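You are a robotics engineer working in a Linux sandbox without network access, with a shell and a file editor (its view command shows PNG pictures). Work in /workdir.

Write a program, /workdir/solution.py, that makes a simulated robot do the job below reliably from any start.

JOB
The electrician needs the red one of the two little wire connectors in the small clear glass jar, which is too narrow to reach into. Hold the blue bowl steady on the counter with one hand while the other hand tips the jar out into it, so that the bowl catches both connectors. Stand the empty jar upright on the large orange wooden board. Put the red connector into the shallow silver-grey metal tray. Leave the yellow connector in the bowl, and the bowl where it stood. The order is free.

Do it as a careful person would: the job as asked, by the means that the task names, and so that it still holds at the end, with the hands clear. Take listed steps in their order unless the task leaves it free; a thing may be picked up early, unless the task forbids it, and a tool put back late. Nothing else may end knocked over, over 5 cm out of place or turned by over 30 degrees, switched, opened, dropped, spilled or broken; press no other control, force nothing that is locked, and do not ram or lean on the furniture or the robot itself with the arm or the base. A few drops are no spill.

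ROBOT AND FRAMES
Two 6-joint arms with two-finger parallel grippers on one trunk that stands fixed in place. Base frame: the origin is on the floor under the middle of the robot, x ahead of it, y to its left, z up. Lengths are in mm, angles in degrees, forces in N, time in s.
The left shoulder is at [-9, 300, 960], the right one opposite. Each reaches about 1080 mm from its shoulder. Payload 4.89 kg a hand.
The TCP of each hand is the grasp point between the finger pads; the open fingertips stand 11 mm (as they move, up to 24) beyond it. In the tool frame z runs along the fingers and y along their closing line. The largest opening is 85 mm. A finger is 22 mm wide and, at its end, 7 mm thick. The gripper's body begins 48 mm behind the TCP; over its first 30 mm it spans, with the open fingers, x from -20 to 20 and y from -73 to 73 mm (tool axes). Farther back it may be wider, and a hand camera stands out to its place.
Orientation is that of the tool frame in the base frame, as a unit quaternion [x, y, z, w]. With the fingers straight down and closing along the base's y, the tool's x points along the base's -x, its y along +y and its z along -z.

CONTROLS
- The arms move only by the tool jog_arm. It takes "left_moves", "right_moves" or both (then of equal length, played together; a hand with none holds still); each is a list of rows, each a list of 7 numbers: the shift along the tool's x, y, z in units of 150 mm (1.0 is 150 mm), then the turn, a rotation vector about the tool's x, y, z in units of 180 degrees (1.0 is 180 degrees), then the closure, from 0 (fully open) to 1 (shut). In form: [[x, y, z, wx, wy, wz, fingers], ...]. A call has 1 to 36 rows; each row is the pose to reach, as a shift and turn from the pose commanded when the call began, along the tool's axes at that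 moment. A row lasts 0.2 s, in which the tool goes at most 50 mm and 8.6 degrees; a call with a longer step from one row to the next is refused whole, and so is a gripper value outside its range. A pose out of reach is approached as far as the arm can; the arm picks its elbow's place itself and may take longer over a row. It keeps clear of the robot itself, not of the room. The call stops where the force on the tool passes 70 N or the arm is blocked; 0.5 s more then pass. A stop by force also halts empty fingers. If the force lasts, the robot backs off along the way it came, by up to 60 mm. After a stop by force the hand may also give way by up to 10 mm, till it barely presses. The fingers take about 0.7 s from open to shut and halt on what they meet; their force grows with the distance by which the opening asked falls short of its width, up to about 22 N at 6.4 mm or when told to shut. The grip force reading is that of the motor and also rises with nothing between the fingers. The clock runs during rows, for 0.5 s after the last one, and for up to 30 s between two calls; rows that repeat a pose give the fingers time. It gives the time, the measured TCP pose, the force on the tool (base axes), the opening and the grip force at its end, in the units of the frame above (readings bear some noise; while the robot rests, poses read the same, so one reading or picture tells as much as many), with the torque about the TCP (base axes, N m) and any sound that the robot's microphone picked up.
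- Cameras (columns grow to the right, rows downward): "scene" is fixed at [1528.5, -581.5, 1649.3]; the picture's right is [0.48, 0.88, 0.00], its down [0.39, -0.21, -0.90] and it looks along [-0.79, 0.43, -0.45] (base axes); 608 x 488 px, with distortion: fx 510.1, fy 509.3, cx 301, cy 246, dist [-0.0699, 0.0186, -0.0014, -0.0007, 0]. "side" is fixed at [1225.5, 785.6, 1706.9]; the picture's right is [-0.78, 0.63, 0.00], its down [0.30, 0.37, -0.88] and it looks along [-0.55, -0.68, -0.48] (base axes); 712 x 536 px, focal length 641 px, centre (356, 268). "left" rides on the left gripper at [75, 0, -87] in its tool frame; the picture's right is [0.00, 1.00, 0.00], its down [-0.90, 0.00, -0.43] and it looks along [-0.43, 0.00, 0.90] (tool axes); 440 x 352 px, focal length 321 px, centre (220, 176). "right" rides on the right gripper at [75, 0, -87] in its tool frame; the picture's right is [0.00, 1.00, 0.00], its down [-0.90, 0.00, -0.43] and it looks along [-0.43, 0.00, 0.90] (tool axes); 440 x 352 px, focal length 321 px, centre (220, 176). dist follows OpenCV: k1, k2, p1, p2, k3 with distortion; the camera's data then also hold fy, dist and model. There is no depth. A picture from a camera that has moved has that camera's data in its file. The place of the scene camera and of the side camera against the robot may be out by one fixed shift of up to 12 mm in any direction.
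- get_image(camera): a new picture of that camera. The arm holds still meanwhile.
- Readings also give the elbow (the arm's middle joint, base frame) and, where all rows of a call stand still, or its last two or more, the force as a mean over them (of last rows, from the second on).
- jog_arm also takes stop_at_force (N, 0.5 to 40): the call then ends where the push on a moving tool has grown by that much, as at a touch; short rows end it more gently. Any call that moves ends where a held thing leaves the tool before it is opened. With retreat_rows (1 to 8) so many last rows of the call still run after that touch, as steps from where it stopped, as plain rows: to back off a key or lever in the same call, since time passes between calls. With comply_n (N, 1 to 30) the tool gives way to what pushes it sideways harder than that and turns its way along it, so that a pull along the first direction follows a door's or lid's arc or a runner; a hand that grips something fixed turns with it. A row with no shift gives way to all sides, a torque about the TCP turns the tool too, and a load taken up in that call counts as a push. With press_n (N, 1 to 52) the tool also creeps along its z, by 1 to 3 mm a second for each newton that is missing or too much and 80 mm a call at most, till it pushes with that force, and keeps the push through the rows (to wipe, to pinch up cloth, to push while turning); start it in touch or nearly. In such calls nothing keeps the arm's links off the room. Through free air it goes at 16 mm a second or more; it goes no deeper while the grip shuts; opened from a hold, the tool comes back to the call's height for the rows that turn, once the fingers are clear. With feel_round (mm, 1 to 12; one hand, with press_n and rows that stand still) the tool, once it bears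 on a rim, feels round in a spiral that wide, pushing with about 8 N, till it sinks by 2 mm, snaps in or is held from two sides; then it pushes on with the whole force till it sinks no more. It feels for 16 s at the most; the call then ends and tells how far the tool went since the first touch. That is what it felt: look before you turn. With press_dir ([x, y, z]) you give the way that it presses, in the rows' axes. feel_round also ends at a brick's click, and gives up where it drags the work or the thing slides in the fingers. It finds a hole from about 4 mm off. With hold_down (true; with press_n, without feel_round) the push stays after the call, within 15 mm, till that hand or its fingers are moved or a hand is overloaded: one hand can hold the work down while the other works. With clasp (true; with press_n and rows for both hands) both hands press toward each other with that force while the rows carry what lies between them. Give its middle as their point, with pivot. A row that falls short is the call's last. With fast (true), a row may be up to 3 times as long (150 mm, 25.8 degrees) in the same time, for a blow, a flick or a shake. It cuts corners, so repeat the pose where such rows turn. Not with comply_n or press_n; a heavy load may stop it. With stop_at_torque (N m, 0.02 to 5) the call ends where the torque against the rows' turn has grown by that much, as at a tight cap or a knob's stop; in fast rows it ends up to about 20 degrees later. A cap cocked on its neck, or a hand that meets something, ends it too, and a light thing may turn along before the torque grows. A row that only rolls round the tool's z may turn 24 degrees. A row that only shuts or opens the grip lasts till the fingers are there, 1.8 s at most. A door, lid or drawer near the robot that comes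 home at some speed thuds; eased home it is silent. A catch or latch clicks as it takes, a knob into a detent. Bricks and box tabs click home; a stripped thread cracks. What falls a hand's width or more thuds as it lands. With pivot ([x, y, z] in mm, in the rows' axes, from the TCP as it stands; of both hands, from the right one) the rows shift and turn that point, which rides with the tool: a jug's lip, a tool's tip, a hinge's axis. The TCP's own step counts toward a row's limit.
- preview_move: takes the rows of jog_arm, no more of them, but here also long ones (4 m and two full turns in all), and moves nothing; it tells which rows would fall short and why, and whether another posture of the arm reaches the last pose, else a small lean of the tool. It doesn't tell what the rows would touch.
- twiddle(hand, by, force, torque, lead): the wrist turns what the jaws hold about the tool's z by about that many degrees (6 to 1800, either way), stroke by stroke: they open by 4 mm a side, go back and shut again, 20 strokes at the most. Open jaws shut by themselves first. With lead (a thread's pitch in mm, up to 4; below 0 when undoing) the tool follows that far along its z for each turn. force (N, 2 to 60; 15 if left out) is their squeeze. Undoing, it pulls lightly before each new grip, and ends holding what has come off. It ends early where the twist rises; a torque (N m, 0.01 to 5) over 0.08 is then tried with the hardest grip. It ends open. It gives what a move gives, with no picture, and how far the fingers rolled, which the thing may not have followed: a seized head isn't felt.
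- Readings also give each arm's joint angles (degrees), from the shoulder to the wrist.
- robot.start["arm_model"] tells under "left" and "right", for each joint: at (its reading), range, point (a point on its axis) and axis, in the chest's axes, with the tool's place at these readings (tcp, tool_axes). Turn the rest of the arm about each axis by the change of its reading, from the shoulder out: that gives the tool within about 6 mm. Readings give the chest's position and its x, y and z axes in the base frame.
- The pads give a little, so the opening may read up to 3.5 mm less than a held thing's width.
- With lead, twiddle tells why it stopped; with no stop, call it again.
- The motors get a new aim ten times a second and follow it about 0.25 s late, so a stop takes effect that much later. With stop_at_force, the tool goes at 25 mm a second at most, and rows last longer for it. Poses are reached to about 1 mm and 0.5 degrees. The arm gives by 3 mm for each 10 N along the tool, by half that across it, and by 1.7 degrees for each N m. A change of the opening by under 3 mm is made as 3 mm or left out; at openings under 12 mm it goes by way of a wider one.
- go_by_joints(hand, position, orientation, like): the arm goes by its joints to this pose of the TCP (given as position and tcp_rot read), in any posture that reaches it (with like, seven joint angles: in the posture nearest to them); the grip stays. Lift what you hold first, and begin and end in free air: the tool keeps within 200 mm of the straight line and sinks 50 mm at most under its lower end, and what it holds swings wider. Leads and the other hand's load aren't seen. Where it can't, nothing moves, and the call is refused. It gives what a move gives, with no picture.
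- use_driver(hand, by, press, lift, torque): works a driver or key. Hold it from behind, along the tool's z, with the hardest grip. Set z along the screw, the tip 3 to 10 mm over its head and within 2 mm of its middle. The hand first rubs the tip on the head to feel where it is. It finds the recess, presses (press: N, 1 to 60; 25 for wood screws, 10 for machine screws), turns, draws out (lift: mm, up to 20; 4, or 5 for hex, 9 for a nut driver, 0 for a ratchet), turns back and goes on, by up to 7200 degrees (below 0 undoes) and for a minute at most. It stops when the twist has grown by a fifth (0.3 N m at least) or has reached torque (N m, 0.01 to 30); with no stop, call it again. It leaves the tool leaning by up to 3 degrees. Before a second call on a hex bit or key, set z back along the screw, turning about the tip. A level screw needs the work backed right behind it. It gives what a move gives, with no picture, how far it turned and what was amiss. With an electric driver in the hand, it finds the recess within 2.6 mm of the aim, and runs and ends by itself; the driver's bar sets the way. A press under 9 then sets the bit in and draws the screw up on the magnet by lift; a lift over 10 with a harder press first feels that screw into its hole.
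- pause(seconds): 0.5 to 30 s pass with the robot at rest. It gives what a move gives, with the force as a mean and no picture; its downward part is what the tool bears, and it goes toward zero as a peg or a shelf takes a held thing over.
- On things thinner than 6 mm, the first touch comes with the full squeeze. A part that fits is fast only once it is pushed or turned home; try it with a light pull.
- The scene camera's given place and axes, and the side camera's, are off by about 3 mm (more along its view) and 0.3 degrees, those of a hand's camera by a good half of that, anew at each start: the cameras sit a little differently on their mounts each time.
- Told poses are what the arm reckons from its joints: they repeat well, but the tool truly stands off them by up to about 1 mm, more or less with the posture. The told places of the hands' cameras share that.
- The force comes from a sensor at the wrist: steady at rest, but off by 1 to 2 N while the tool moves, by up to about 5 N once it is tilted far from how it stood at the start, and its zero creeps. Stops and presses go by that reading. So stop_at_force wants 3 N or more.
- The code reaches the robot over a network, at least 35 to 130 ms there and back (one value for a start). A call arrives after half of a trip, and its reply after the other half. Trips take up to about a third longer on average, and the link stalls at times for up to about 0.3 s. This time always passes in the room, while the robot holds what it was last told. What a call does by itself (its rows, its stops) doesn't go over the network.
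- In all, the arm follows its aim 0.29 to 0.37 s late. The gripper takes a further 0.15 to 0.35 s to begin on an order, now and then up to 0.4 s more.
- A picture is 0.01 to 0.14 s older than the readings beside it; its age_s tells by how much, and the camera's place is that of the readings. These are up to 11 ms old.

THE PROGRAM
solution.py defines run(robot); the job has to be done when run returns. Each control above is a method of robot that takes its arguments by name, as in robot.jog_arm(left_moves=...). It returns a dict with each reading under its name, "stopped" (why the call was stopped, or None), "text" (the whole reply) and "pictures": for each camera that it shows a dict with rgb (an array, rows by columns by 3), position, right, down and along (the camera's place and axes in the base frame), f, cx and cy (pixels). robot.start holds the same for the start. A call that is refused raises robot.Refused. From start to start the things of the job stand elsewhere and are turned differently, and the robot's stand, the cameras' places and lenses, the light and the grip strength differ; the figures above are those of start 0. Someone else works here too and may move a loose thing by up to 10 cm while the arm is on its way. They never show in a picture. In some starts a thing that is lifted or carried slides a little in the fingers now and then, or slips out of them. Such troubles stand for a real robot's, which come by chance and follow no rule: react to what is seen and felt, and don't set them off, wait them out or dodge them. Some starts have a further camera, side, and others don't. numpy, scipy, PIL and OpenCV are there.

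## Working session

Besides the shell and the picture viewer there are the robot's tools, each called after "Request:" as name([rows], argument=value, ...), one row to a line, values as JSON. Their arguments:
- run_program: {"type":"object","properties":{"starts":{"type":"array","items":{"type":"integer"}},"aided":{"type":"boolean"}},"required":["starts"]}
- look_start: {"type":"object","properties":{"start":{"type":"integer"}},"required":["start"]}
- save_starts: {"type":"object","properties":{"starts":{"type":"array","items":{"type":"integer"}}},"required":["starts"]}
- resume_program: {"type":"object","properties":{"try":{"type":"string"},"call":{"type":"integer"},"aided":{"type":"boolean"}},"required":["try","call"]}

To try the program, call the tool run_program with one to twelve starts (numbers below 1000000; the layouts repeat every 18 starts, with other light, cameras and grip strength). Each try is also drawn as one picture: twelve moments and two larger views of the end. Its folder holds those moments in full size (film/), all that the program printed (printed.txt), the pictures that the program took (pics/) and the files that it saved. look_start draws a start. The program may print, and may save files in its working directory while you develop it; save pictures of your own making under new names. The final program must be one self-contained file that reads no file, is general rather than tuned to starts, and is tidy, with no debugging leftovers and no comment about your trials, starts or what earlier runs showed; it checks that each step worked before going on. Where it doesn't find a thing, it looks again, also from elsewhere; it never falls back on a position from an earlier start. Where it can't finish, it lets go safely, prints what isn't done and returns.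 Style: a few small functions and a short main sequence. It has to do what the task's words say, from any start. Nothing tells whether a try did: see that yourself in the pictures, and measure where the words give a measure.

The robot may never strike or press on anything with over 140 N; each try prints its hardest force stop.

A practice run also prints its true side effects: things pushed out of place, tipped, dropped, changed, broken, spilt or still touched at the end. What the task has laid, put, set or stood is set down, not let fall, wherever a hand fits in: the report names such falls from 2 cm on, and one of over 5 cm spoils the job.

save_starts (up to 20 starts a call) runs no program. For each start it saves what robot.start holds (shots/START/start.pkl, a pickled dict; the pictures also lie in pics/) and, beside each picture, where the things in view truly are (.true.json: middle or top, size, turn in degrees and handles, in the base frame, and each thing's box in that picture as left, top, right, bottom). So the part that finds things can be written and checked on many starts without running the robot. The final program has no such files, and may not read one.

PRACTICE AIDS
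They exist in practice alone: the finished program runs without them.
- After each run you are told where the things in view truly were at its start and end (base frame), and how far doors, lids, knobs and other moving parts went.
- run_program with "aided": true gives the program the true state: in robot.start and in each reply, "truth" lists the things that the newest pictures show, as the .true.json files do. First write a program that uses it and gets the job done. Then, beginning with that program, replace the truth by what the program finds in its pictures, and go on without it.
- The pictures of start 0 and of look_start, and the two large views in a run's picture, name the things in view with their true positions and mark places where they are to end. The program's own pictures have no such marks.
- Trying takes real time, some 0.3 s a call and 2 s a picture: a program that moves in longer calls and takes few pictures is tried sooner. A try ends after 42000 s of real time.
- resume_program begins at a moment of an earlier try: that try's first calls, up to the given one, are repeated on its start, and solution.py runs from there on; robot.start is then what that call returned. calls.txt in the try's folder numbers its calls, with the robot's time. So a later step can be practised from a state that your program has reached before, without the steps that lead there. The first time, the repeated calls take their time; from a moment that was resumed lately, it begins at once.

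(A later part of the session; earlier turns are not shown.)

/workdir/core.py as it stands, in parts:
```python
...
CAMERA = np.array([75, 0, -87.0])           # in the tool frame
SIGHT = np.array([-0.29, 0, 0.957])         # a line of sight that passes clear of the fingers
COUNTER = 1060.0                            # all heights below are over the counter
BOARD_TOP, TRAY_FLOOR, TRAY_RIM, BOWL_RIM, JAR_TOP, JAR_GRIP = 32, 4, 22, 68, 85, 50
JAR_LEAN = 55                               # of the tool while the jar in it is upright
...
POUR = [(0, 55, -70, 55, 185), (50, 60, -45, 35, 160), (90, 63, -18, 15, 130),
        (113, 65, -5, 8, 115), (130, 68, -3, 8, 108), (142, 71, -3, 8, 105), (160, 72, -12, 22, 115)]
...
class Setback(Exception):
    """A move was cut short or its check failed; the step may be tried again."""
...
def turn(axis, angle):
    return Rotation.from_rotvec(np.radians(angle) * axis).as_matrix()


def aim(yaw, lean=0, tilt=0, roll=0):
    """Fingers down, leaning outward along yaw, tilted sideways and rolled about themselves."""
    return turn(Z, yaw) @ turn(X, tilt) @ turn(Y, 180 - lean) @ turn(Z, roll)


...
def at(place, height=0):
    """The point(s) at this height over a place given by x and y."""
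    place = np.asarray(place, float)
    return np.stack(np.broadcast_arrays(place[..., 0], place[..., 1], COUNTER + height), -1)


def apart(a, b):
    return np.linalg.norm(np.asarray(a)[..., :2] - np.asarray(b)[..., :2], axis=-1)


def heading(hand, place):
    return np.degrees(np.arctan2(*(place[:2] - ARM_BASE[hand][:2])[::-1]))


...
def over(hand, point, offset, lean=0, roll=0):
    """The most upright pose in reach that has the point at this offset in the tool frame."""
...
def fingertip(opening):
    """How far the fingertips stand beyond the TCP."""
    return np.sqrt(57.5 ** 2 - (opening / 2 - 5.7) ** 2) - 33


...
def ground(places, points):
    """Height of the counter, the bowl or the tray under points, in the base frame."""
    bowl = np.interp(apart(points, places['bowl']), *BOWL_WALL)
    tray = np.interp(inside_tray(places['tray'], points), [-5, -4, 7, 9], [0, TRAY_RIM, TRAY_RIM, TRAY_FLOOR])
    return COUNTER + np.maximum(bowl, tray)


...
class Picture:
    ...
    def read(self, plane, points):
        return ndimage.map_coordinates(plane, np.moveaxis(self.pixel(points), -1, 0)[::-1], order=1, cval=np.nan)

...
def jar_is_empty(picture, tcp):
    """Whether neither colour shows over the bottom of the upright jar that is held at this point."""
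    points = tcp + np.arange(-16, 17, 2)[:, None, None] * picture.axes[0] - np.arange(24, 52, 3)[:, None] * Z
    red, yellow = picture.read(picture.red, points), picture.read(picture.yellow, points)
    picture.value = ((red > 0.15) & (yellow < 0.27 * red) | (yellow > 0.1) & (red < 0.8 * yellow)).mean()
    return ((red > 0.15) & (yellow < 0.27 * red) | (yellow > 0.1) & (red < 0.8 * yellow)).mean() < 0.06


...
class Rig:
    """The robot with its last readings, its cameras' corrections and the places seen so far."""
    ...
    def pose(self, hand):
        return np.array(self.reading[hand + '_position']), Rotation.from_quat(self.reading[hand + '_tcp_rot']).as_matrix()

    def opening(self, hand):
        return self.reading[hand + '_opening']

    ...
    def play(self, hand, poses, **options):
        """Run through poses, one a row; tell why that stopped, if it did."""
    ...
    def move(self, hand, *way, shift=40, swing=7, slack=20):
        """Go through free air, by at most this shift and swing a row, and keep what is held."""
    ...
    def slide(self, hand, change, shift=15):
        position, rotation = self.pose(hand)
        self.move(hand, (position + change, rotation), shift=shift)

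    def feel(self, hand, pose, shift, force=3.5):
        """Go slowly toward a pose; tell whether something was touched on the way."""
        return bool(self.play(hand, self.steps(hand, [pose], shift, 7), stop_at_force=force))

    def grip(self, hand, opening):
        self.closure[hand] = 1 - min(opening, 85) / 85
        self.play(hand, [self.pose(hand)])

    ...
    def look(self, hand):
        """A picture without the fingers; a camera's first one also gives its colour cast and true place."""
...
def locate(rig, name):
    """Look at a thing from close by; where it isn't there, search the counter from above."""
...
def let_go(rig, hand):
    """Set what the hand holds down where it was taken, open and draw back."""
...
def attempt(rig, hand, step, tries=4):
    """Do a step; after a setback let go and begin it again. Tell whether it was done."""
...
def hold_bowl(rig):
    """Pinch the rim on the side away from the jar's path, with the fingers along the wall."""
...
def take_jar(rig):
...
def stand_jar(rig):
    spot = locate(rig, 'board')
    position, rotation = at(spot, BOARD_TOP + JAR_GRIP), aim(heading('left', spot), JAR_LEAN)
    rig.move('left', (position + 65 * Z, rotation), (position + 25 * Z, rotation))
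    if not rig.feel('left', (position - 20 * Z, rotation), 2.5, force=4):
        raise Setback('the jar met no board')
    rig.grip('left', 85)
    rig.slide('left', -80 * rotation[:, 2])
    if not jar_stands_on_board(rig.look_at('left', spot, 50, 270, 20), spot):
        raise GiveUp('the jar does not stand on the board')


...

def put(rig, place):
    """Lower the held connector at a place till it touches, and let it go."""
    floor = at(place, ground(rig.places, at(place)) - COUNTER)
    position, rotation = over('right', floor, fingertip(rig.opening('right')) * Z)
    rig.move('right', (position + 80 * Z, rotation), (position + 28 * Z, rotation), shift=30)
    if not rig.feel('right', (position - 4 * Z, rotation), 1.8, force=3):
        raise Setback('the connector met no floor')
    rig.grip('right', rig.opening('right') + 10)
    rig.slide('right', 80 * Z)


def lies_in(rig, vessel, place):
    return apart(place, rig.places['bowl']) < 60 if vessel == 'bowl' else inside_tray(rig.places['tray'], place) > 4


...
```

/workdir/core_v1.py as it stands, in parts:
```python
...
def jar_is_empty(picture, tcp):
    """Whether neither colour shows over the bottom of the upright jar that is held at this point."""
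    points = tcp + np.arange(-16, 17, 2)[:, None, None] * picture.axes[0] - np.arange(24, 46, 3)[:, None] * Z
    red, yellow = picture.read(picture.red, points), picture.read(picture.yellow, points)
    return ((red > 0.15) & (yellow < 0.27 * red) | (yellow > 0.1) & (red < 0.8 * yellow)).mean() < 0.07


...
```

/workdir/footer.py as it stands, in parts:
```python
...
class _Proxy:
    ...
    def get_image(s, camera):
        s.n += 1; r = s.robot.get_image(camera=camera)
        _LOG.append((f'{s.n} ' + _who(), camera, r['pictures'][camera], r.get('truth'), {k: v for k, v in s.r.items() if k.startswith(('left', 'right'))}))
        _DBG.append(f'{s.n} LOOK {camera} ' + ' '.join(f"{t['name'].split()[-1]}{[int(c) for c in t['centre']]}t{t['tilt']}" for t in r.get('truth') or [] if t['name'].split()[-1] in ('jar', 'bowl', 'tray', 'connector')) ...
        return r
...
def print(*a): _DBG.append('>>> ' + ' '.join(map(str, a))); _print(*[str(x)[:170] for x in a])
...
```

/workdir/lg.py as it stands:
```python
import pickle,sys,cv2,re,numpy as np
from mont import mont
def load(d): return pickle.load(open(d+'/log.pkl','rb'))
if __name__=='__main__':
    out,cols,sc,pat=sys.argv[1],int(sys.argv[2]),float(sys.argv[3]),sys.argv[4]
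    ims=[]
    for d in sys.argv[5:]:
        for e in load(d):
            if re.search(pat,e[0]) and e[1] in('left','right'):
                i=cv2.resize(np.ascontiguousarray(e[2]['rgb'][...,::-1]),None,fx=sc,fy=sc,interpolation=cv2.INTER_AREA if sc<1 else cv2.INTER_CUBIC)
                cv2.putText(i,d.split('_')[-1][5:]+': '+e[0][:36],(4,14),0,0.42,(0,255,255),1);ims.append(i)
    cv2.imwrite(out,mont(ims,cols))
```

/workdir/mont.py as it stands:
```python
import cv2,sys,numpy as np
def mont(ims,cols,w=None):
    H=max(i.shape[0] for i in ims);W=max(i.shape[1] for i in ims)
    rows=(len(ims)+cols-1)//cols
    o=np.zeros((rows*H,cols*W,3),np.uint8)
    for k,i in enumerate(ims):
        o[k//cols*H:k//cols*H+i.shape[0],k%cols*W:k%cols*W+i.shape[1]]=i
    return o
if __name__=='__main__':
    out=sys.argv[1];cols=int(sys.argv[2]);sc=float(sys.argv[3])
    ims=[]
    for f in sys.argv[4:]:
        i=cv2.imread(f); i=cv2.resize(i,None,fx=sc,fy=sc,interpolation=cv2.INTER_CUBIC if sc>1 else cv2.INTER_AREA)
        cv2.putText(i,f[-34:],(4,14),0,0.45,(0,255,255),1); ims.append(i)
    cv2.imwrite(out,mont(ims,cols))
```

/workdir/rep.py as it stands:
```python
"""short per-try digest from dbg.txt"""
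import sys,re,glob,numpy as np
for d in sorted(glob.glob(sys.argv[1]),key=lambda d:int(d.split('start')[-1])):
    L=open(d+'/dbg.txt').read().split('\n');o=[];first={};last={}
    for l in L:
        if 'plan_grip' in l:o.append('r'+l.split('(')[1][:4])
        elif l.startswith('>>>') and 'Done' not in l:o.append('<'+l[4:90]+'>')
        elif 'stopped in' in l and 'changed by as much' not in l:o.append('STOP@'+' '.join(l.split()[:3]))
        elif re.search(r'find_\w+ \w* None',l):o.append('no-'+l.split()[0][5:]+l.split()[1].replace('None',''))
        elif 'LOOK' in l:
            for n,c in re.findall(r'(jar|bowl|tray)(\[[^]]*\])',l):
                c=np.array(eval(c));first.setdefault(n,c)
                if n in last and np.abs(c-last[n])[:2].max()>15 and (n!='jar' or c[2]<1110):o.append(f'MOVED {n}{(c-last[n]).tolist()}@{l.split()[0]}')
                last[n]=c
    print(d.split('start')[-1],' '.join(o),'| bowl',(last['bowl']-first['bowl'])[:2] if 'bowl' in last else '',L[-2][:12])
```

```bash
cd /workdir; python3 rep.py 'runs/013_*'; grep -h jar_is_empty runs/013_*/dbg.txt | awk '{print $2,$4}' | tr '\n' ' '; echo; grep -h jar_stands runs/01[13]_*/dbg.txt | awk '{print $4}' | tr '\n' ' '; echo; sed -n '/fit_connector red/,$p' runs/013_start34/dbg.txt | grep -v 'LOOK\|find_\|locate' | sed 's/sort_connectors.deliver.//' | cut -c1-150 | head -64
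```

```text
34 no-board no-bowl no-bowl no-bowl r5.56 r0.43 r1.15 <sort_connectors: the right hand fell short of its pose> r1.65 r0.34 r1.52 <sort_connectors: the fingers met something early> r0.70 r0.14 r0.65 r0.34 | bowl [4 5] >>> Done.
37 r0.38 | bowl [3 1] >>> Done.
41 no-tray r1.38 r0.34 r0.36 r0.52 r0.19 r0.19 r0.30 | bowl [ 3 -2] >>> Done.
42 r0.31 | bowl [2 1] >>> Done.
43 no-board r3.57 r0.49 r0.41 r0.55 r0.28 r0.09 r0.44 | bowl [-4  1] >>> Done.
44 no-tray r1.28 r0.28 r0.90 r0.30 | bowl [0 1] >>> Done.
45 r0.31 | bowl [3 1] >>> Done.
46 no-tray r0.97 r0.26 r0.49 r0.55 r0.44 | bowl [4 5] >>> Done.
False 0.48 True 0.00 False 0.46 True 0.00 False 0.48 True 0.00 False 0.48 True 0.00 False 0.48 True 0.00 False 0.50 True 0.00 False 0.45 True 0.00 False 0.46 True 0.00 
1.00 1.00 1.00 1.00 1.00 1.00 0.99 1.00 1.00 1.00 1.00 1.00 1.00 1.00 1.00 1.00 0.99 1.00 0.99 
   fit_connector red ([820.15,14.46,1073.9],[0.16,0.98,-0.15]) val (36.69,-1.93,290.15) 0.1s
   fit_connector yellow ([802.65,26.57,1073.91],[-0.96,0.23,-0.15]) val (81.30,-1.80,154.57) 0.1s
   plan_grip  (5.56,[0.24,0.14,-0.96],19.31,[813.15,4.8,1100.86],[-8.63,1.73,-0.],[805.48,7.09,1097.04]) val  0.5s
   plan_grip  (0.43,[0.14,0.24,-0.96],22.29,[815.57,11.45,1096.5],[-0.,0.,-0.],[815.57,11.46,1096.49]) val  0.5s
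   plan_grip  (1.15,[0.14,0.24,-0.96],22.89,[802.29,23.37,1097.01],[0.,0.,0.],[802.29,23.38,1096.98]) val  0.4s
62 t96.9 make_room/pick r n2 [771.5, 29.1, 1180.3] op22.8 F[0.5, 0.3, 0.4]  
63 t101.8 make_room/pick r n21 [793.6, 7.6, 1159.4] op22.8 F[-0.1, 0.1, 0.4]  
64 t104.7 make_room/pick r n11 [800.3, 20.1, 1112.4] op22.8 F[-0.5, 0.4, 1.4]  
65 t108.3 make_room/pick/feel_down r n15 [802.0, 23.1, 1096.4] op22.8 F[0.7, 1.2, 2.1] stopped in row 15 (right hand): the force on the tool changed b
66 t109.4 make_room/pick/feel_down r n2 [802.1, 23.5, 1097.5] op22.4 F[0.9, 1.8, 1.3]  
67 t110.9 make_room/pick r n2 [801.8, 23.2, 1098.0] op15.0 F[0.5, 1.2, 3.1]  
68 t113.0 make_room/pick r n7 [791.2, 4.4, 1169.1] op15.0 F[-0.3, 0.7, -0.2]  
69 t114.9 make_room/put r n11 [791.3, 27.0, 1170.4] op15.0 F[0.1, 0.7, 0.1]  
>>> sort_connectors: the right hand fell short of its pose
70 t116.6 let_go r n5 [791.4, 27.0, 1170.5] op15.0 F[0.1, 0.2, 0.4]  
71 t117.7 let_go r n6 [792.3, 25.2, 1174.1] op15.0 F[-0.4, 0.8, 0.2]  
72 t124.0 let_go r n29 [801.2, 23.6, 1098.1] op15.0 F[0.5, 0.6, 2.9] stopped in row 29 (right hand): the force on the tool changed by as much as was a
73 t125.4 let_go r n2 [801.1, 23.7, 1098.3] op23.1 F[0.6, 1.1, 1.7]  
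74 t127.3 let_go r n6 [790.9, 5.9, 1170.0] op23.1 F[0.3, 0.8, 0.2]  
79 t134.3 measure_connectors r n12 [794.9, 2.3, 1180.4] op23.1 F[-0.9, 0.4, 0.5]  
81 t139.7 measure_connectors r n23 [777.8, 30.6, 1182.2] op23.1 F[0.2, 0.1, 0.3]  
   fit_connector red ([817.62,12.38,1073.9],[0.2,0.97,-0.15]) val (44.56,-1.92,286.07) 0.1s
   fit_connector yellow ([801.34,25.1,1073.91],[-0.96,0.25,-0.15]) val (80.54,-1.68,144.37) 0.1s
   plan_grip  (1.65,[0.35,-0.2,-0.91],33.23,[817.35,15.72,1096.98],[0.,0.,-0.],[817.35,15.72,1096.98]) val  0.5s
   plan_grip  (0.34,[0.14,0.24,-0.96],24.52,[813.86,9.49,1096.54],[-8.8,1.71,-0.],[805.16,11.36,1095.89]) val  0.5s
   plan_grip  (1.52,[0.46,-0.26,-0.85],24.36,[803.79,29.45,1097.76],[0.,0.,-0.],[803.85,29.42,1097.65]) val  0.4s
83 t142.5 make_room/pick r n2 [777.7, 30.6, 1182.4] op23.1 F[-0.1, 0.1, 0.3]  
84 t147.2 make_room/pick r n20 [774.1, 46.5, 1152.5] op23.1 F[-0.9, 0.1, 1.4]  
85 t150.1 make_room/pick r n11 [796.7, 34.0, 1111.5] op23.1 F[-0.8, 0.4, 1.2]  
86 t152.1 make_room/pick/feel_down r n15 [799.3, 32.1, 1107.0] op23.1 F[-0.3, -0.8, 2.0] stopped in row 7 (right hand): the force on the tool changed 
>>> sort_connectors: the fingers met something early
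87 t153.8 let_go r n5 [799.4, 31.8, 1107.1] op23.1 F[-0.8, -0.5, 2.0]  
88 t155.3 let_go r n2 [799.3, 31.7, 1106.1] op30.8 F[-1.0, -1.5, 1.9]  
89 t157.4 let_go r n7 [764.6, 52.3, 1170.2] op31.1 F[-0.9, 0.4, 0.8]  
94 t164.2 measure_connectors r n12 [788.0, 0.4, 1179.1] op31.1 F[-0.5, 0.3, 1.0]  
96 t169.5 measure_connectors r n23 [776.9, 32.4, 1181.8] op31.1 F[0.2, 0.2, 0.9]  
   fit_connector red ([804.04,21.05,1073.9],[0.58,0.8,-0.15]) val (38.95,-2.23,400.61) 0.1s
   fit_connector yellow ([801.35,40.4,1073.9],[-0.97,-0.16,-0.15]) val (31.42,-1.81,291.79) 0.1s
   plan_grip  (0.70,[0.14,0.24,-0.96],25.33,[799.14,10.68,1095.16],[-0.,0.,-0.],[799.14,10.68,1095.15]) val  0.3s
   plan_grip  (0.14,[0.14,0.24,-0.96],26.50,[799.23,15.39,1094.2],[-0.,0.,-0.],[799.24,15.4,1094.17]) val  0.3s
   plan_grip  (0.65,[-0.,0.41,-0.91],33.80,[800.81,39.46,1095.85],[-0.,-0.,-0.],[800.81,39.48,1095.79]) val  0.4s
98 t172.5 make_room/pick r n2 [776.8, 32.5, 1181.9] op33.9 F[0.2, 0.6, 0.9]  
99 t177.8 make_room/pick r n23 [801.4, 12.7, 1155.0] op33.9 F[0.8, 0.6, 1.2]  
100 t180.7 make_room/pick r n11 [800.5, 32.7, 1110.7] op33.9 F[0.2, 0.5, 1.0]  
101 t184.4 make_room/pick/feel_down r n15 [800.6, 40.1, 1095.3] op33.9 F[0.3, 0.8, 1.5] stopped in row 15 (right hand): the force on the tool changed 
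102 t185.4 make_room/pick/feel_down r n2 [800.6, 40.2, 1096.1] op33.9 F[0.3, 0.8, 0.9]  
103 t186.9 make_room/pick r n2 [800.6, 40.2, 1096.2] op24.5 F[0.2, 0.7, 1.0]  
104 t188.8 make_room/pick r n6 [800.5, 8.8, 1164.2] op24.5 F[0.4, 0.8, 0.7]  
105 t192.1 make_room/put r n13 [806.2, 50.8, 1119.7] op24.5 F[0.1, 0.8, 1.0]  
106 t195.6 make_room/put r n20 [806.2, 50.6, 1097.9] op24.5 F[0.1, 0.0, 1.2] stopped in row 15 (right hand): the force on the tool changed by as much 
107 t197.3 make_room/put r n2 [806.3, 50.5, 1098.0] op33.9 F[0.4, -0.6, 1.7]  
108 t199.2 make_room/put r n7 [804.7, 51.0, 1165.1] op34.3 F[-0.4, 0.2, 0.8]  
111 t204.1 measure_connectors r n12 [788.0, 3.3, 1178.8] op34.3 F[0.2, 0.5, 0.3]  
113 t209.4 measure_connectors r n23 [771.7, 31.7, 1179.9] op34.3 F[0.7, 0.6, 0.4]  
   fit_connector red ([804.7,22.78,1073.89],[0.52,0.84,-0.15]) val (19.07,-2.01,396.68) 0.1s
   fit_connector yellow ([801.57,50.47,1073.9],[-0.53,0.84,-0.15]) val (26.68,-1.86,231.23) 0.1s
   plan_grip  (0.34,[0.14,0.24,-0.96],24.58,[797.53,13.37,1095.03],[-0.,0.,-0.],[797.53,13.38,1094.99]) val  0.3s
115 t211.5 pick r n2 [771.7, 31.6, 1180.1] op24.5 F[0.4, 0.6, 0.6]  
116 t215.8 pick r n18 [788.0, -1.3, 1157.9] op24.5 F[0.4, 0.4, 0.4]  
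117 t218.7 pick r n11 [795.5, 9.4, 1109.9] op24.5 F[0.0, 0.4, 0.5]  
118 t222.6 pick/feel_down r n15 [797.5, 13.6, 1094.0] op24.5 F[0.1, 0.5, 1.3] stopped in row 15 (right hand): the force on the tool changed by as much
119 t223.7 pick/feel_down r n2 [797.4, 13.4, 1095.0] op24.5 F[0.1, 0.4, 0.8]  
120 t225.2 pick r n2 [797.4, 13.4, 1095.0] op15.7 F[-0.1, 0.6, 0.8]  
121 t227.2 pick r n7 [787.0, -5.0, 1167.8] op15.7 F[0.4, 0.4, 0.1]  
```

```bash
cd /workdir && python3 - <<'EOF'
s=open('core.py').read()
old=s[s.index("def put(rig, place):"):s.index("def lies_in(")]
new='''def put(rig, place):
    """Lower the held connector at a place till it touches, and let it go."""
    above = at(place, ground(rig.places, at(place)) - COUNTER + 75)
    position, rotation = over('right', above, fingertip(rig.opening('right')) * Z)
    rig.move('right', (position, rotation), (position - 47 * Z, rotation), shift=30)
    if not rig.feel('right', (position - 80 * Z, rotation), 1.8, force=3):
        raise Setback('the connector met no floor')
    rig.grip('right', rig.opening('right') + 10)
    rig.move('right', (position, rotation), shift=15)


'''
s=s.replace(old,new)
open('core.py','w').write(s)
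EOF
cat > prac2.py <<'EOF'

def practice(robot):
    rig = Rig(robot)
    rig.closure = {'left': 1, 'right': 1}
    rig.places = {'jar': np.array([709., 100]), 'bowl': np.array([693., -67]), 'board': np.array([848., 405]), 'tray': np.array([610., -365, 4])}
    rig.taken['right'] = rig.pose('right')
    let_go(rig, 'left')
    print(attempt(rig, 'left', empty_jar), attempt(rig, 'left', stand_jar, tries=1), attempt(rig, 'right', release_bowl, tries=1))
    rig.move('right', over('right', at((660, -240), 20), CAMERA + 410 * SIGHT))
    rig.look('right')
    # drop the red one on the counter on its way, then recover
    global put
    real_put, count = put, []
    def faulty(rig, place):
        if apart(place, rig.places['tray']) < 5 and len(count) < 2:
            count.append(1)
            spot = [(660, -215), (760, -470)][len(count) - 1]
            rig.move('right', over('right', at(spot, 70), np.zeros(3)))
            rig.grip('right', 40); rig.closure['right'] = 1
            raise Setback('test drop')
        real_put(rig, place)
    put = faulty
    print(attempt(rig, 'right', sort_connectors, tries=8))
EOF
cat core.py prac2.py footer.py > solution.py; sed -i 's/for t in r.get(.truth.) or \[\]/for t in (r.get("truth") or [])/' /dev/null 2>/dev/null; python3 -c "import solution"
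```

```text
(no output)
```

Request:
resume_program(try="011_start37", call=30, aided=true)

```text
start 37: the program ran to its end; ended at 160 s after 56 calls; force stops 0; side effects: none; picture: runs/014_start37/film.png
truly, at the start (base frame, mm): cereal bowl middle [693.0, -67.0, 1094.0], turned -19.0 degrees; small jar middle [710.0, 100.0, 1103.0], turned -90.0 degrees; veneered shelf board middle [848.0, 405.0, 1084.0], turned -130.0 degrees; wire connector middle [710.0, 108.0, 1076.0], turned -90.0 degrees; drip tray middle [610.0, -365.0, 1071.0], turned 4.0 degrees; wire connector middle [710.0, 92.0, 1076.0], turned -90.0 degrees; drill bit middle [648.0, 223.0, 1063.0], turned -160.0 degrees
truly, at the end (base frame, mm): cereal bowl middle [697.0, -66.0, 1094.0], turned -22.0 degrees; small jar middle [708.0, 98.0, 1103.0], turned -109.0 degrees; veneered shelf board middle [848.0, 405.0, 1084.0], turned -130.0 degrees; wire connector middle [710.0, 92.0, 1070.0], turned -109.0 degrees; drip tray middle [610.0, -365.0, 1071.0], turned 4.0 degrees; wire connector middle [698.0, 98.0, 1078.0], turned -16.0 degrees; plywood offcut middle [846.0, 417.0, 1068.0], turned -132.0 degrees; steel pipe sleeve middle [961.0, 447.0, 1109.0], turned -90.0 degrees; drill bit middle [648.0, 223.0, 1063.0], turned -160.0 degrees; drill bit middle [711.0, 176.0, 1063.0], turned -130.0 degrees; wall plug bag middle [783.0, 635.0, 1107.0], turned -130.0 degrees; screw bag middle [639.0, 632.0, 1080.0], turned -125.0 degrees; first bar clamp release middle [726.0, 753.0, 1072.0], slid to -0.0 (shut 0.0, open 5.0); tool belt middle [964.0, 704.0, 1122.0], turned -132.0 degrees; first bar clamp jaw middle [713.0, 791.0, 1072.0], slid to 0.0 (shut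 -44.0, open 130.0); bar clamp middle [714.0, 751.0, 1072.0], turned -152.0 degrees
truly, parts that move: first bar clamp release slides from 0 (shut) to 5 (open) mm: -0 at the start, -0 to -0 on the way, -0 at the end; first bar clamp jaw slides from -44 (shut) to 130 (open) mm: 0 at the start, 0 to 0 on the way, 0 at the end
empty_jar: the connectors stay in the jar
stand_jar: the jar met no board
False False True
sort_connectors: cannot find the red one
False
```

```bash
cd /workdir && grep -v 'let_go' runs/014_start37/dbg.txt | sed 's/bowl\[[^]]*\]t0//; s/tray\[[^]]*\]t0//' | cut -c1-170 | head -42; python3 lg.py v/m.png 4 0.9 'empty_jar' runs/014_start37
```

```text
3 t46.0 practice/empty_jar/take_jar/locate l n6 [647.4, 130.3, 1226.3] op85.2 F[-0.2, -0.3, 0.3]  
4 LOOK left  jar[708, 103, 1103]t0 connector[710, 97, 1070]t99  connector[702, 107, 1076]t0
   mount_error  [-1.24,-2.88,1.42] val  0.1s
   find_jar  [704.04,103.03] val  0.0s
5 t48.1 practice/empty_jar/take_jar l n6 [633.1, 165.3, 1176.5] op85.2 F[-0.5, 0.0, 1.1]  
6 LOOK left  jar[708, 103, 1103]t0 connector[710, 97, 1070]t99  connector[702, 107, 1076]t0
   jar_is_at  True val  0.0s
7 t49.5 practice/empty_jar/take_jar l n3 [670.4, 132.7, 1141.6] op85.2 F[-0.3, 0.2, 0.5]  
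8 LOOK left  jar[708, 103, 1103]t0 connector[710, 97, 1070]t99  connector[702, 107, 1076]t0
   jar_is_at  True val  0.0s
9 t51.1 practice/empty_jar/take_jar l n4 [704.7, 102.9, 1109.1] op85.2 F[-0.1, 0.2, 0.7]  
10 t53.2 practice/empty_jar/take_jar l n2 [704.6, 103.0, 1109.3] op38.8 F[-0.4, -0.1, 0.7]  
11 t55.5 practice/empty_jar/take_jar l n8 [704.2, 103.2, 1209.2] op39.2 F[0.0, 0.5, -0.2]  
12 LOOK left  jar[703, 104, 1202]t1 connector[705, 98, 1169]t100  connector[697, 108, 1175]t1
   jar_is_empty  False val 0.45 0.0s
13 t60.1 practice/empty_jar l n18 [720.0, -32.5, 1181.0] op39.2 F[0.0, 0.5, -0.4]  
14 t64.8 practice/empty_jar l n20 [726.7, -61.2, 1179.4] op39.2 F[-0.2, 0.6, -0.2]  
15 t70.3 practice/empty_jar l n24 [671.1, 20.0, 1210.7] op39.2 F[0.0, 0.0, -0.5]  
16 LOOK left  jar[670, 20, 1203]t1 connector[672, 14, 1173]t103  connector[660, 18, 1179]t22
   jar_is_empty  False val 0.41 0.0s
17 t74.3 practice/empty_jar l n16 [719.7, -32.8, 1180.9] op38.8 F[-0.4, 0.4, 0.2]  
18 t80.4 practice/empty_jar l n27 [724.8, -50.9, 1193.6] op38.8 F[-0.2, 0.2, -0.6]  
19 t86.5 practice/empty_jar l n27 [671.4, 19.0, 1210.5] op38.8 F[0.1, 0.0, -0.6]  
20 LOOK left  jar[671, 18, 1205]t6 connector[677, 10, 1174]t100  connector[664, 16, 1180]t19
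   jar_is_empty  False val 0.40 0.0s
21 t90.6 practice/empty_jar l n16 [719.0, -31.8, 1180.9] op38.8 F[0.0, 0.2, -0.1]  
22 t96.7 practice/empty_jar l n27 [724.8, -52.1, 1194.1] op38.8 F[-0.4, 0.3, 0.0]  
23 t102.8 practice/empty_jar l n27 [671.8, 20.3, 1209.6] op38.8 F[0.1, 0.1, -0.1]  
24 LOOK left  jar[672, 19, 1204]t7 connector[677, 11, 1173]t100  connector[664, 16, 1179]t19
   jar_is_empty  False val 0.38 0.0s
>>> empty_jar: the connectors stay in the jar
30 t120.2 practice/stand_jar/locate l n9 [716.9, 247.9, 1388.3] op85.2 F[0.0, 0.4, 0.1]  
31 LOOK left  jar[708, 98, 1103]t0 connector[710, 92, 1070]t99  connector[698, 98, 1078]t19
   find_board  [859.66,387.05] val 97.65 0.0s
32 t123.0 practice/stand_jar l n10 [858.1, 387.8, 1166.5] op85.2 F[0.4, 0.3, -0.2]  
33 t127.5 practice/stand_jar l n19 [860.0, 386.9, 1122.4] op85.2 F[0.2, 0.2, -0.2]  
>>> stand_jar: the jar met no board
37 t133.7 practice/release_bowl r n2 [697.5, -140.0, 1128.7] op36.4 F[-2.8, 2.2, 2.8]  
38 t135.6 practice/release_bowl r n6 [698.7, -150.2, 1187.9] op36.4 F[-2.8, 2.9, 2.1]  
>>> False False True
39 t137.9 practice r n8 [598.2, -258.4, 1381.7] op36.4 F[-0.4, 0.3, -0.4]  
40 LOOK right  jar[708, 98, 1103]t0 connector[710, 92, 1070]t99  connector[698, 98, 1078]t19
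```

View /workdir/v/m.png

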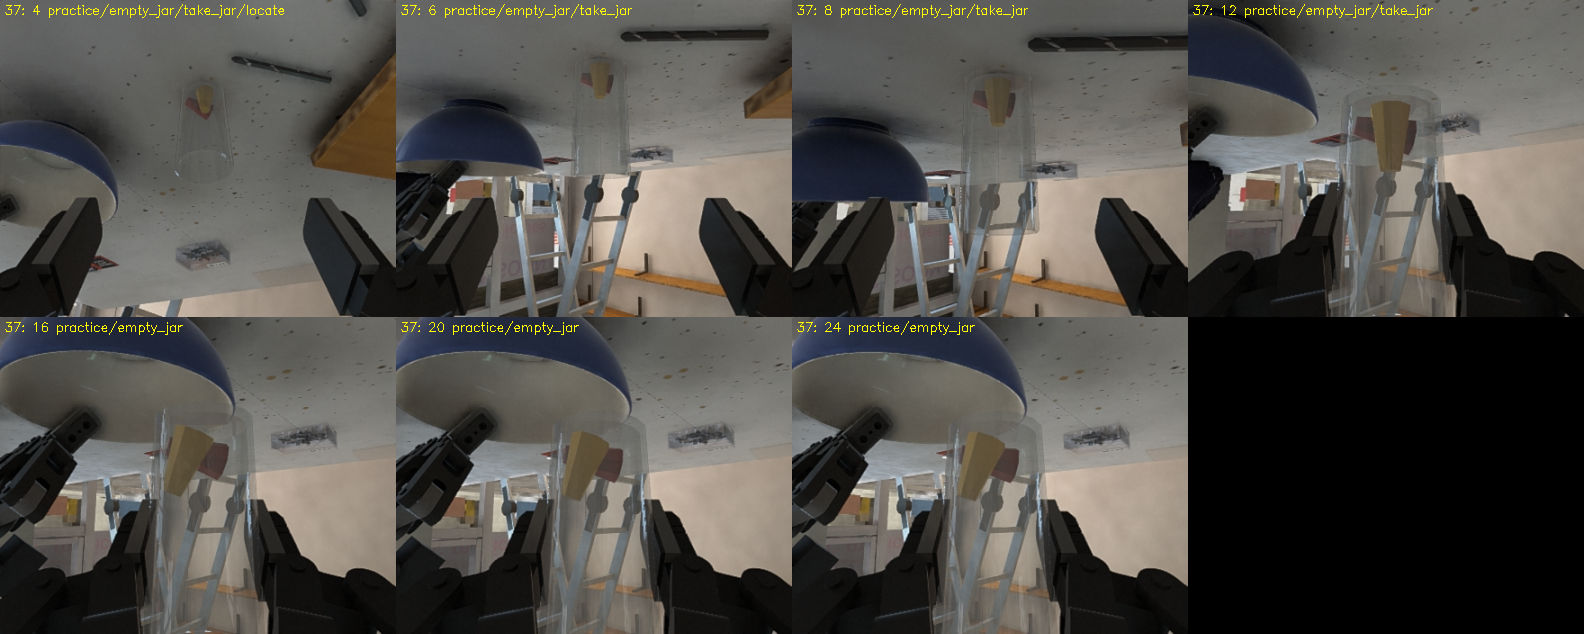

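```bash
cd /workdir && grep -n '' runs/014_start37/calls.txt | sed -n '1,3p;40,48p'; cat > prac3.py <<'EOF'

def practice(robot):
    rig = Rig(robot)
    rig.closure = {'left': 1, 'right': 1}
    rig.cameras['left'] = (None, np.zeros(3))
    bowl = np.array([693., -67])
    frame = turn(Z, heading('left', bowl))
    mouth = (JAR_TOP - JAR_GRIP) * aim(0, JAR_LEAN).T @ Z
    rotations = [frame @ aim(0, lean, roll=roll) for roll, lean, *_ in POUR]
    way = [(at(bowl) + frame @ key[2:] - r @ mouth, r) for key, r in zip(POUR, rotations)]
    def tell(label):
        t = robot.get_image(camera='left')['truth']
        p, r = rig.pose('left')
        print(label, rig.reading['time'], [(t['name'][-3:], np.round((np.array(t['centre']) - p) @ r @ aim(0, JAR_LEAN).T).astype(int).tolist(), t['tilt']) for t in t if t['name'][-3:] in ('jar', 'tor')])
    tell('start')
    rig.move('left', *way[:3], slack=99)
    rig.move('left', *way[3:], swing=3, slack=99)
    tell('tipped')
    p, r = rig.pose('left')
    axis = r @ mouth / np.linalg.norm(mouth)
    print(np.round(axis, 2))
    for label, d, n, fast in TESTS(axis, r):
        poses = [(p + d * s, r) for _ in range(3) for s in [-1] * n + [0] * n]
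        print(rig.play('left', poses + [(p, r)] * 3, **({'fast': True} if fast else {})))
        tell(label)

def TESTS(axis, r):
    return [('axis20', 20 * axis, 1, False), ('axis45', 45 * axis, 1, False), ('side30', 30 * r[:, 1], 1, False), ('axis45x2', 45 * axis, 2, True), ('axis90', 90 * axis, 1, True), ('axis90x2', 90 * axis, 2, True)]
EOF
cat core.py prac3.py footer.py > solution.py; python3 -c "import solution"
```

```text
1:1 2.1 s jog_arm
2:2 2.2 s get_image
3:3 4.2 s jog_arm
40:40 53.2 s jog_arm
41:41 55.5 s jog_arm
42:42 55.6 s get_image
43:43 60.1 s jog_arm
44:44 64.8 s jog_arm
45:45 70.3 s jog_arm
46:46 70.4 s get_image
47:47 74.3 s jog_arm
48:48 80.4 s jog_arm
```

Request:
resume_program(try="014_start37", call=46, aided=true)

```text
start 37: the program ran to its end; ended at 100 s after 16 calls; force stops 0; side effects: shot jar tipped; bowl is still touched; shot jar was dropped, not set down; picture: runs/015_start37/film.png
truly, at the start (base frame, mm): cereal bowl middle [693.0, -67.0, 1094.0], turned -19.0 degrees; small jar middle [710.0, 100.0, 1103.0], turned -90.0 degrees; veneered shelf board middle [848.0, 405.0, 1084.0], turned -130.0 degrees; wire connector middle [710.0, 108.0, 1076.0], turned -90.0 degrees; drip tray middle [610.0, -365.0, 1071.0], turned 4.0 degrees; wire connector middle [710.0, 92.0, 1076.0], turned -90.0 degrees; drill bit middle [648.0, 223.0, 1063.0], turned -160.0 degrees
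truly, at the end (base frame, mm): cereal bowl middle [696.0, -66.0, 1094.0], turned -22.0 degrees; small jar middle [720.0, 55.0, 1080.0], turned 159.0 degrees; veneered shelf board middle [848.0, 405.0, 1084.0], turned -130.0 degrees; wire connector middle [715.0, 46.0, 1069.0], turned 149.0 degrees; drip tray middle [610.0, -365.0, 1071.0], turned 4.0 degrees; wire connector middle [727.0, 73.0, 1070.0], turned 168.0 degrees; drill bit middle [711.0, 176.0, 1063.0], turned -130.0 degrees; drill bit middle [648.0, 223.0, 1063.0], turned -160.0 degrees; screw case middle [1030.0, -50.0, 1074.0], turned -90.0 degrees; bit pack middle [1000.0, -300.0, 1065.0], turned -90.0 degrees
start 70.4 [('jar', [18, 58, -137], 90), ('tor', [19, 47, -148], 100), ('tor', [12, 76, -147], 101)]
tipped 80.5 [('jar', [29, -120, 95], 90), ('tor', [40, -114, 103], 100), ('tor', [29, -141, 100], 101)]
[-0.79  0.26 -0.56]
None
axis20 83.3 [('jar', [29, -120, 95], 90), ('tor', [40, -114, 103], 100), ('tor', [29, -142, 100], 101)]
None
axis45 86.1 [('jar', [30, -120, 94], 90), ('tor', [41, -114, 102], 100), ('tor', [30, -141, 99], 101)]
None
side30 88.9 [('jar', [29, -120, 96], 90), ('tor', [40, -114, 104], 100), ('tor', [29, -141, 101], 101)]
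None
axis45x2 92.9 [('jar', [29, -121, 95], 90), ('tor', [40, -114, 103], 100), ('tor', [30, -142, 100], 101)]
None
axis90 95.8 [('jar', [29, -120, 96], 90), ('tor', [40, -113, 104], 100), ('tor', [30, -141, 101], 101)]
None
axis90x2 99.8 [('jar', [30, -120, 95], 90), ('tor', [41, -114, 103], 100), ('tor', [30, -141, 100], 101)]
```

```bash
cd /workdir && ls runs/015_start37/film; cat runs/015_start37/printed.txt | head -3; sed -n '28,33p' runs/015_start37/calls.txt; head -3 runs/015_start37/dbg.txt | cut -c1-200; python3 - <<'EOF'
import cv2
i=cv2.imread('/workdir/runs/015_start37/film.png');cv2.imwrite('/workdir/v/m.png',i)
EOF
```

```text
00_38s.png
01_44s.png
02_50s.png
03_56s.png
04_65s.png
05_70s.png
06_70s.png
07_80s.png
08_86s.png
09_93s.png
10_100s.png
11_100s.png
start 70.4 [('jar', [18, 58, -137], 90), ('tor', [19, 47, -148], 100), ('tor', [12, 76, -147], 101)]
tipped 80.5 [('jar', [29, -120, 95], 90), ('tor', [40, -114, 103], 100), ('tor', [29, -141, 100], 101)]
[-0.79  0.26 -0.56]
28 36.1 s jog_arm
29 38.4 s jog_arm
30 40.7 s jog_arm
31 42.4 s jog_arm
32 44.1 s jog_arm
33 46.0 s jog_arm
1 LOOK left bowl[696, -66, 1094]t0 jar[720, 55, 1080]t90 connector[715, 46, 1069]t100 tray[610, -365, 1071]t0 connector[727, 73, 1070]t101
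>>> start 70.4 [('jar', [18, 58, -137], 90), ('tor', [19, 47, -148], 100), ('tor', [12, 76, -147], 101)]
2 t74.4 practice l n16 [719.7, -32.9, 1180.5] op0.0 F[-0.2, 0.1, 0.6]  
```

View /workdir/v/m.png

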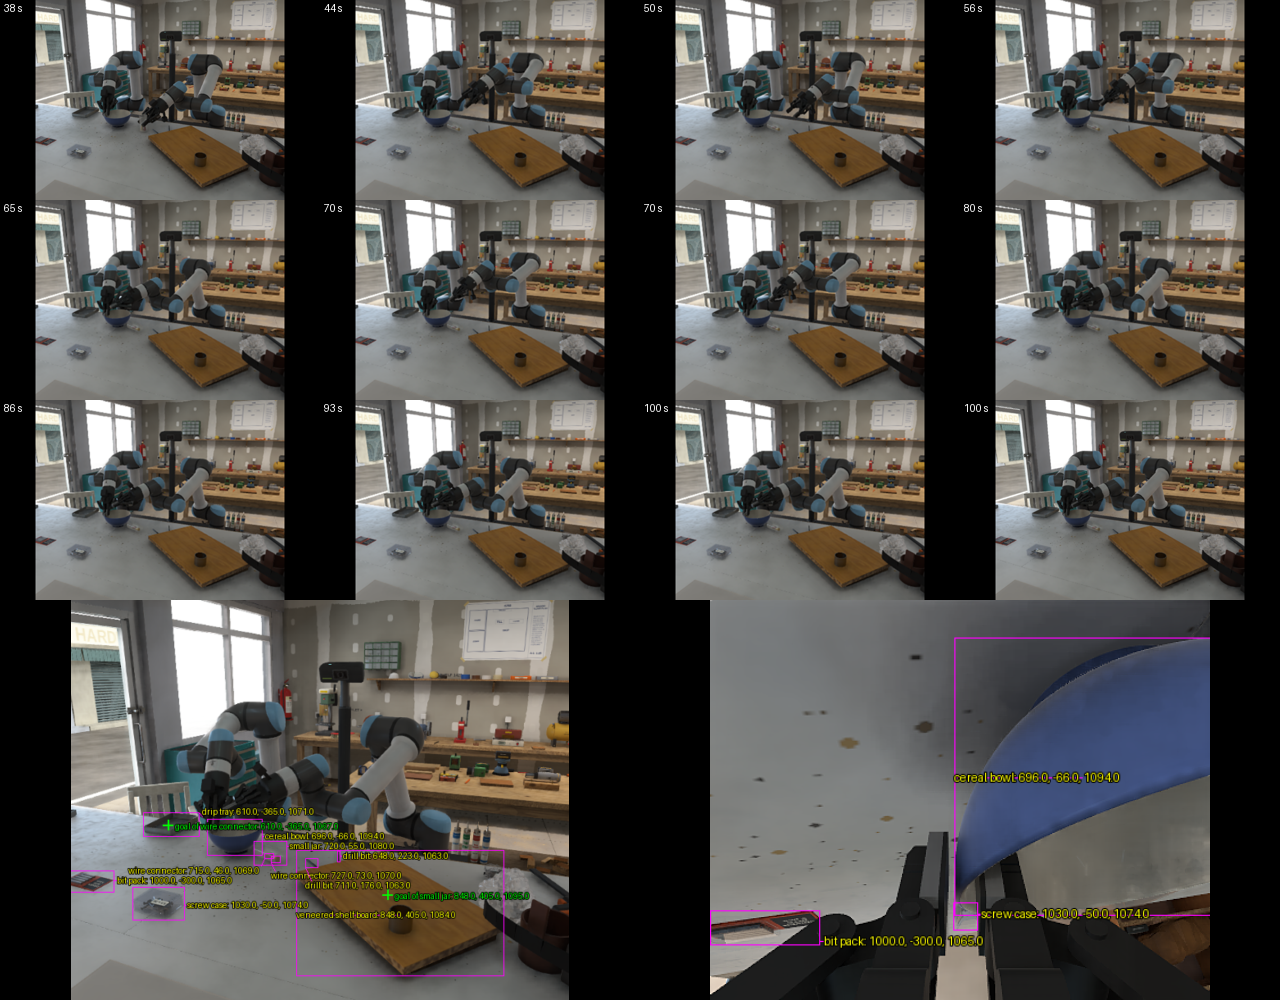

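```bash
cd /workdir && python3 - <<'EOF'
s=open('prac3.py').read()
s=s.replace("""    rig.cameras['left'] = (None, np.zeros(3))
""","""    rig.places = {'jar': np.array([709., 100]), 'bowl': np.array([693., -67])}
    let_go(rig, 'left')
    take_jar(rig)
""")
open('prac3.py','w').write(s)
EOF
cat core.py prac3.py footer.py > solution.py; python3 -c "import solution"
```

```text
(no output)
```

Request:
resume_program(try="011_start37", call=30, aided=true)

```text
start 37: the program crashed; ended at 42 s after 1 calls; force stops 0; side effects: shot jar is still touched; bowl is still touched; picture: runs/016_start37/film.png
truly, at the start (base frame, mm): cereal bowl middle [693.0, -67.0, 1094.0], turned -19.0 degrees; small jar middle [710.0, 100.0, 1103.0], turned -90.0 degrees; veneered shelf board middle [848.0, 405.0, 1084.0], turned -130.0 degrees; wire connector middle [710.0, 108.0, 1076.0], turned -90.0 degrees; drip tray middle [610.0, -365.0, 1071.0], turned 4.0 degrees; wire connector middle [710.0, 92.0, 1076.0], turned -90.0 degrees; drill bit middle [648.0, 223.0, 1063.0], turned -160.0 degrees
truly, at the end (base frame, mm): cereal bowl middle [696.0, -66.0, 1094.0], turned -22.0 degrees; small jar middle [709.0, 99.0, 1187.0], turned -95.0 degrees; veneered shelf board middle [848.0, 405.0, 1084.0], turned -130.0 degrees; wire connector middle [710.0, 107.0, 1160.0], turned -95.0 degrees; drip tray middle [610.0, -365.0, 1071.0], turned 4.0 degrees; wire connector middle [709.0, 91.0, 1160.0], turned -94.0 degrees; drill bit middle [711.0, 176.0, 1063.0], turned -130.0 degrees; drill bit middle [648.0, 223.0, 1063.0], turned -160.0 degrees; screw case middle [1030.0, -50.0, 1074.0], turned -90.0 degrees; bit pack middle [1000.0,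 -300.0, 1065.0], turned -90.0 degrees; plywood offcut middle [846.0, 417.0, 1068.0], turned -132.0 degrees; steel pipe sleeve middle [961.0, 447.0, 1109.0], turned -90.0 degrees
Traceback (most recent call last):
  File "solution.py", line 772, in run
    try: _run(_Proxy(robot))
         ~~~~^^^^^^^^^^^^^^^
  File "solution.py", line 708, in practice
    let_go(rig, 'left')
    ~~~~~~^^^^^^^^^^^^^
  File "solution.py", line 506, in let_go
    position, rotation = rig.taken[hand]
                         ~~~~~~~~~^^^^^^
KeyError: 'left'
```

```bash
cd /workdir && python3 - <<'EOF'
s=open('core.py').read()
s=s.replace("np.arange(24, 52, 3)[:, None] * Z","np.arange(24, 64, 3)[:, None] * Z").replace(".mean() < 0.06",".mean() < 0.07")
s=s.replace("""    rig.move('left', (position + 65 * Z, rotation), (position + 25 * Z, rotation))
    if not rig.feel('left', (position - 20 * Z, rotation), 2.5, force=4):""","""    rig.move('left', (position + 75 * Z, rotation), (position + 40 * Z, rotation))
    if not rig.feel('left', (position - 20 * Z, rotation), 2.5, force=4):""")
open('core.py','w').write(s)
EOF
cat > prac3.py <<'EOF'

def practice(robot):
    rig = Rig(robot)
    locate(rig, 'jar')
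    hold_bowl(rig)
    bowl = rig.places['bowl']
    frame = turn(Z, heading('left', bowl))
    mouth = (JAR_TOP - JAR_GRIP) * aim(0, JAR_LEAN).T @ Z
    rotations = [frame @ aim(0, lean, roll=roll) for roll, lean, *_ in POUR]
    way = [(at(bowl) + frame @ key[2:] - r @ mouth, r) for key, r in zip(POUR, rotations)]
    def tell(label):
        t = robot.get_image(camera='left')['truth']
        jar = [x for x in t if x['name'][-3:] == 'jar'][0]
        c = [(int(np.linalg.norm(np.array(x['centre']) - jar['centre'])), x['tilt']) for x in t if x['name'][-3:] == 'tor']
        print(label, jar['centre'][2], jar['tilt'], c)
        return jar, c
    for i in range(6):
        take_jar(rig)
        jar, c = tell('lifted')
        if max(t for _, t in c) > 60: break
        rig.slide('left', -(58 - 6 * i) * Z)
        rig.grip('left', 85)
        rig.play('left', [rig.pose('left')] * 3)
        jar, c = tell('dropped')
        if jar['tilt'] > 20: return
        let_go(rig, 'left')
    else:
        return
    rig.move('left', *way[:3], slack=99)
    rig.move('left', *way[3:], swing=3, slack=99)
    jar, c = tell('tipped')
    p, r = rig.pose('left')
    axis = r @ mouth / np.linalg.norm(mouth)
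    for label, d, n, fast in TESTS(axis, r):
        if not any(d < 45 for d, _ in c): break
        poses = [(p + d * s, r) for _ in range(3) for s in [-1] * n + [0] * n]
        rig.play('left', poses + [(p, r)] * 3, **({'fast': True} if fast else {}))
        jar, c = tell(label)

def TESTS(axis, r):
    return [('axis20', 20 * axis, 1, False), ('axis45', 45 * axis, 1, False), ('side30', 30 * r[:, 1], 1, False), ('axis45x2', 45 * axis, 2, True), ('axis90', 90 * axis, 1, True), ('axis90x2', 90 * axis, 2, True)]
EOF
cat core.py prac3.py footer.py > solution.py; python3 -c "import solution"
```

```text
(no output)
```

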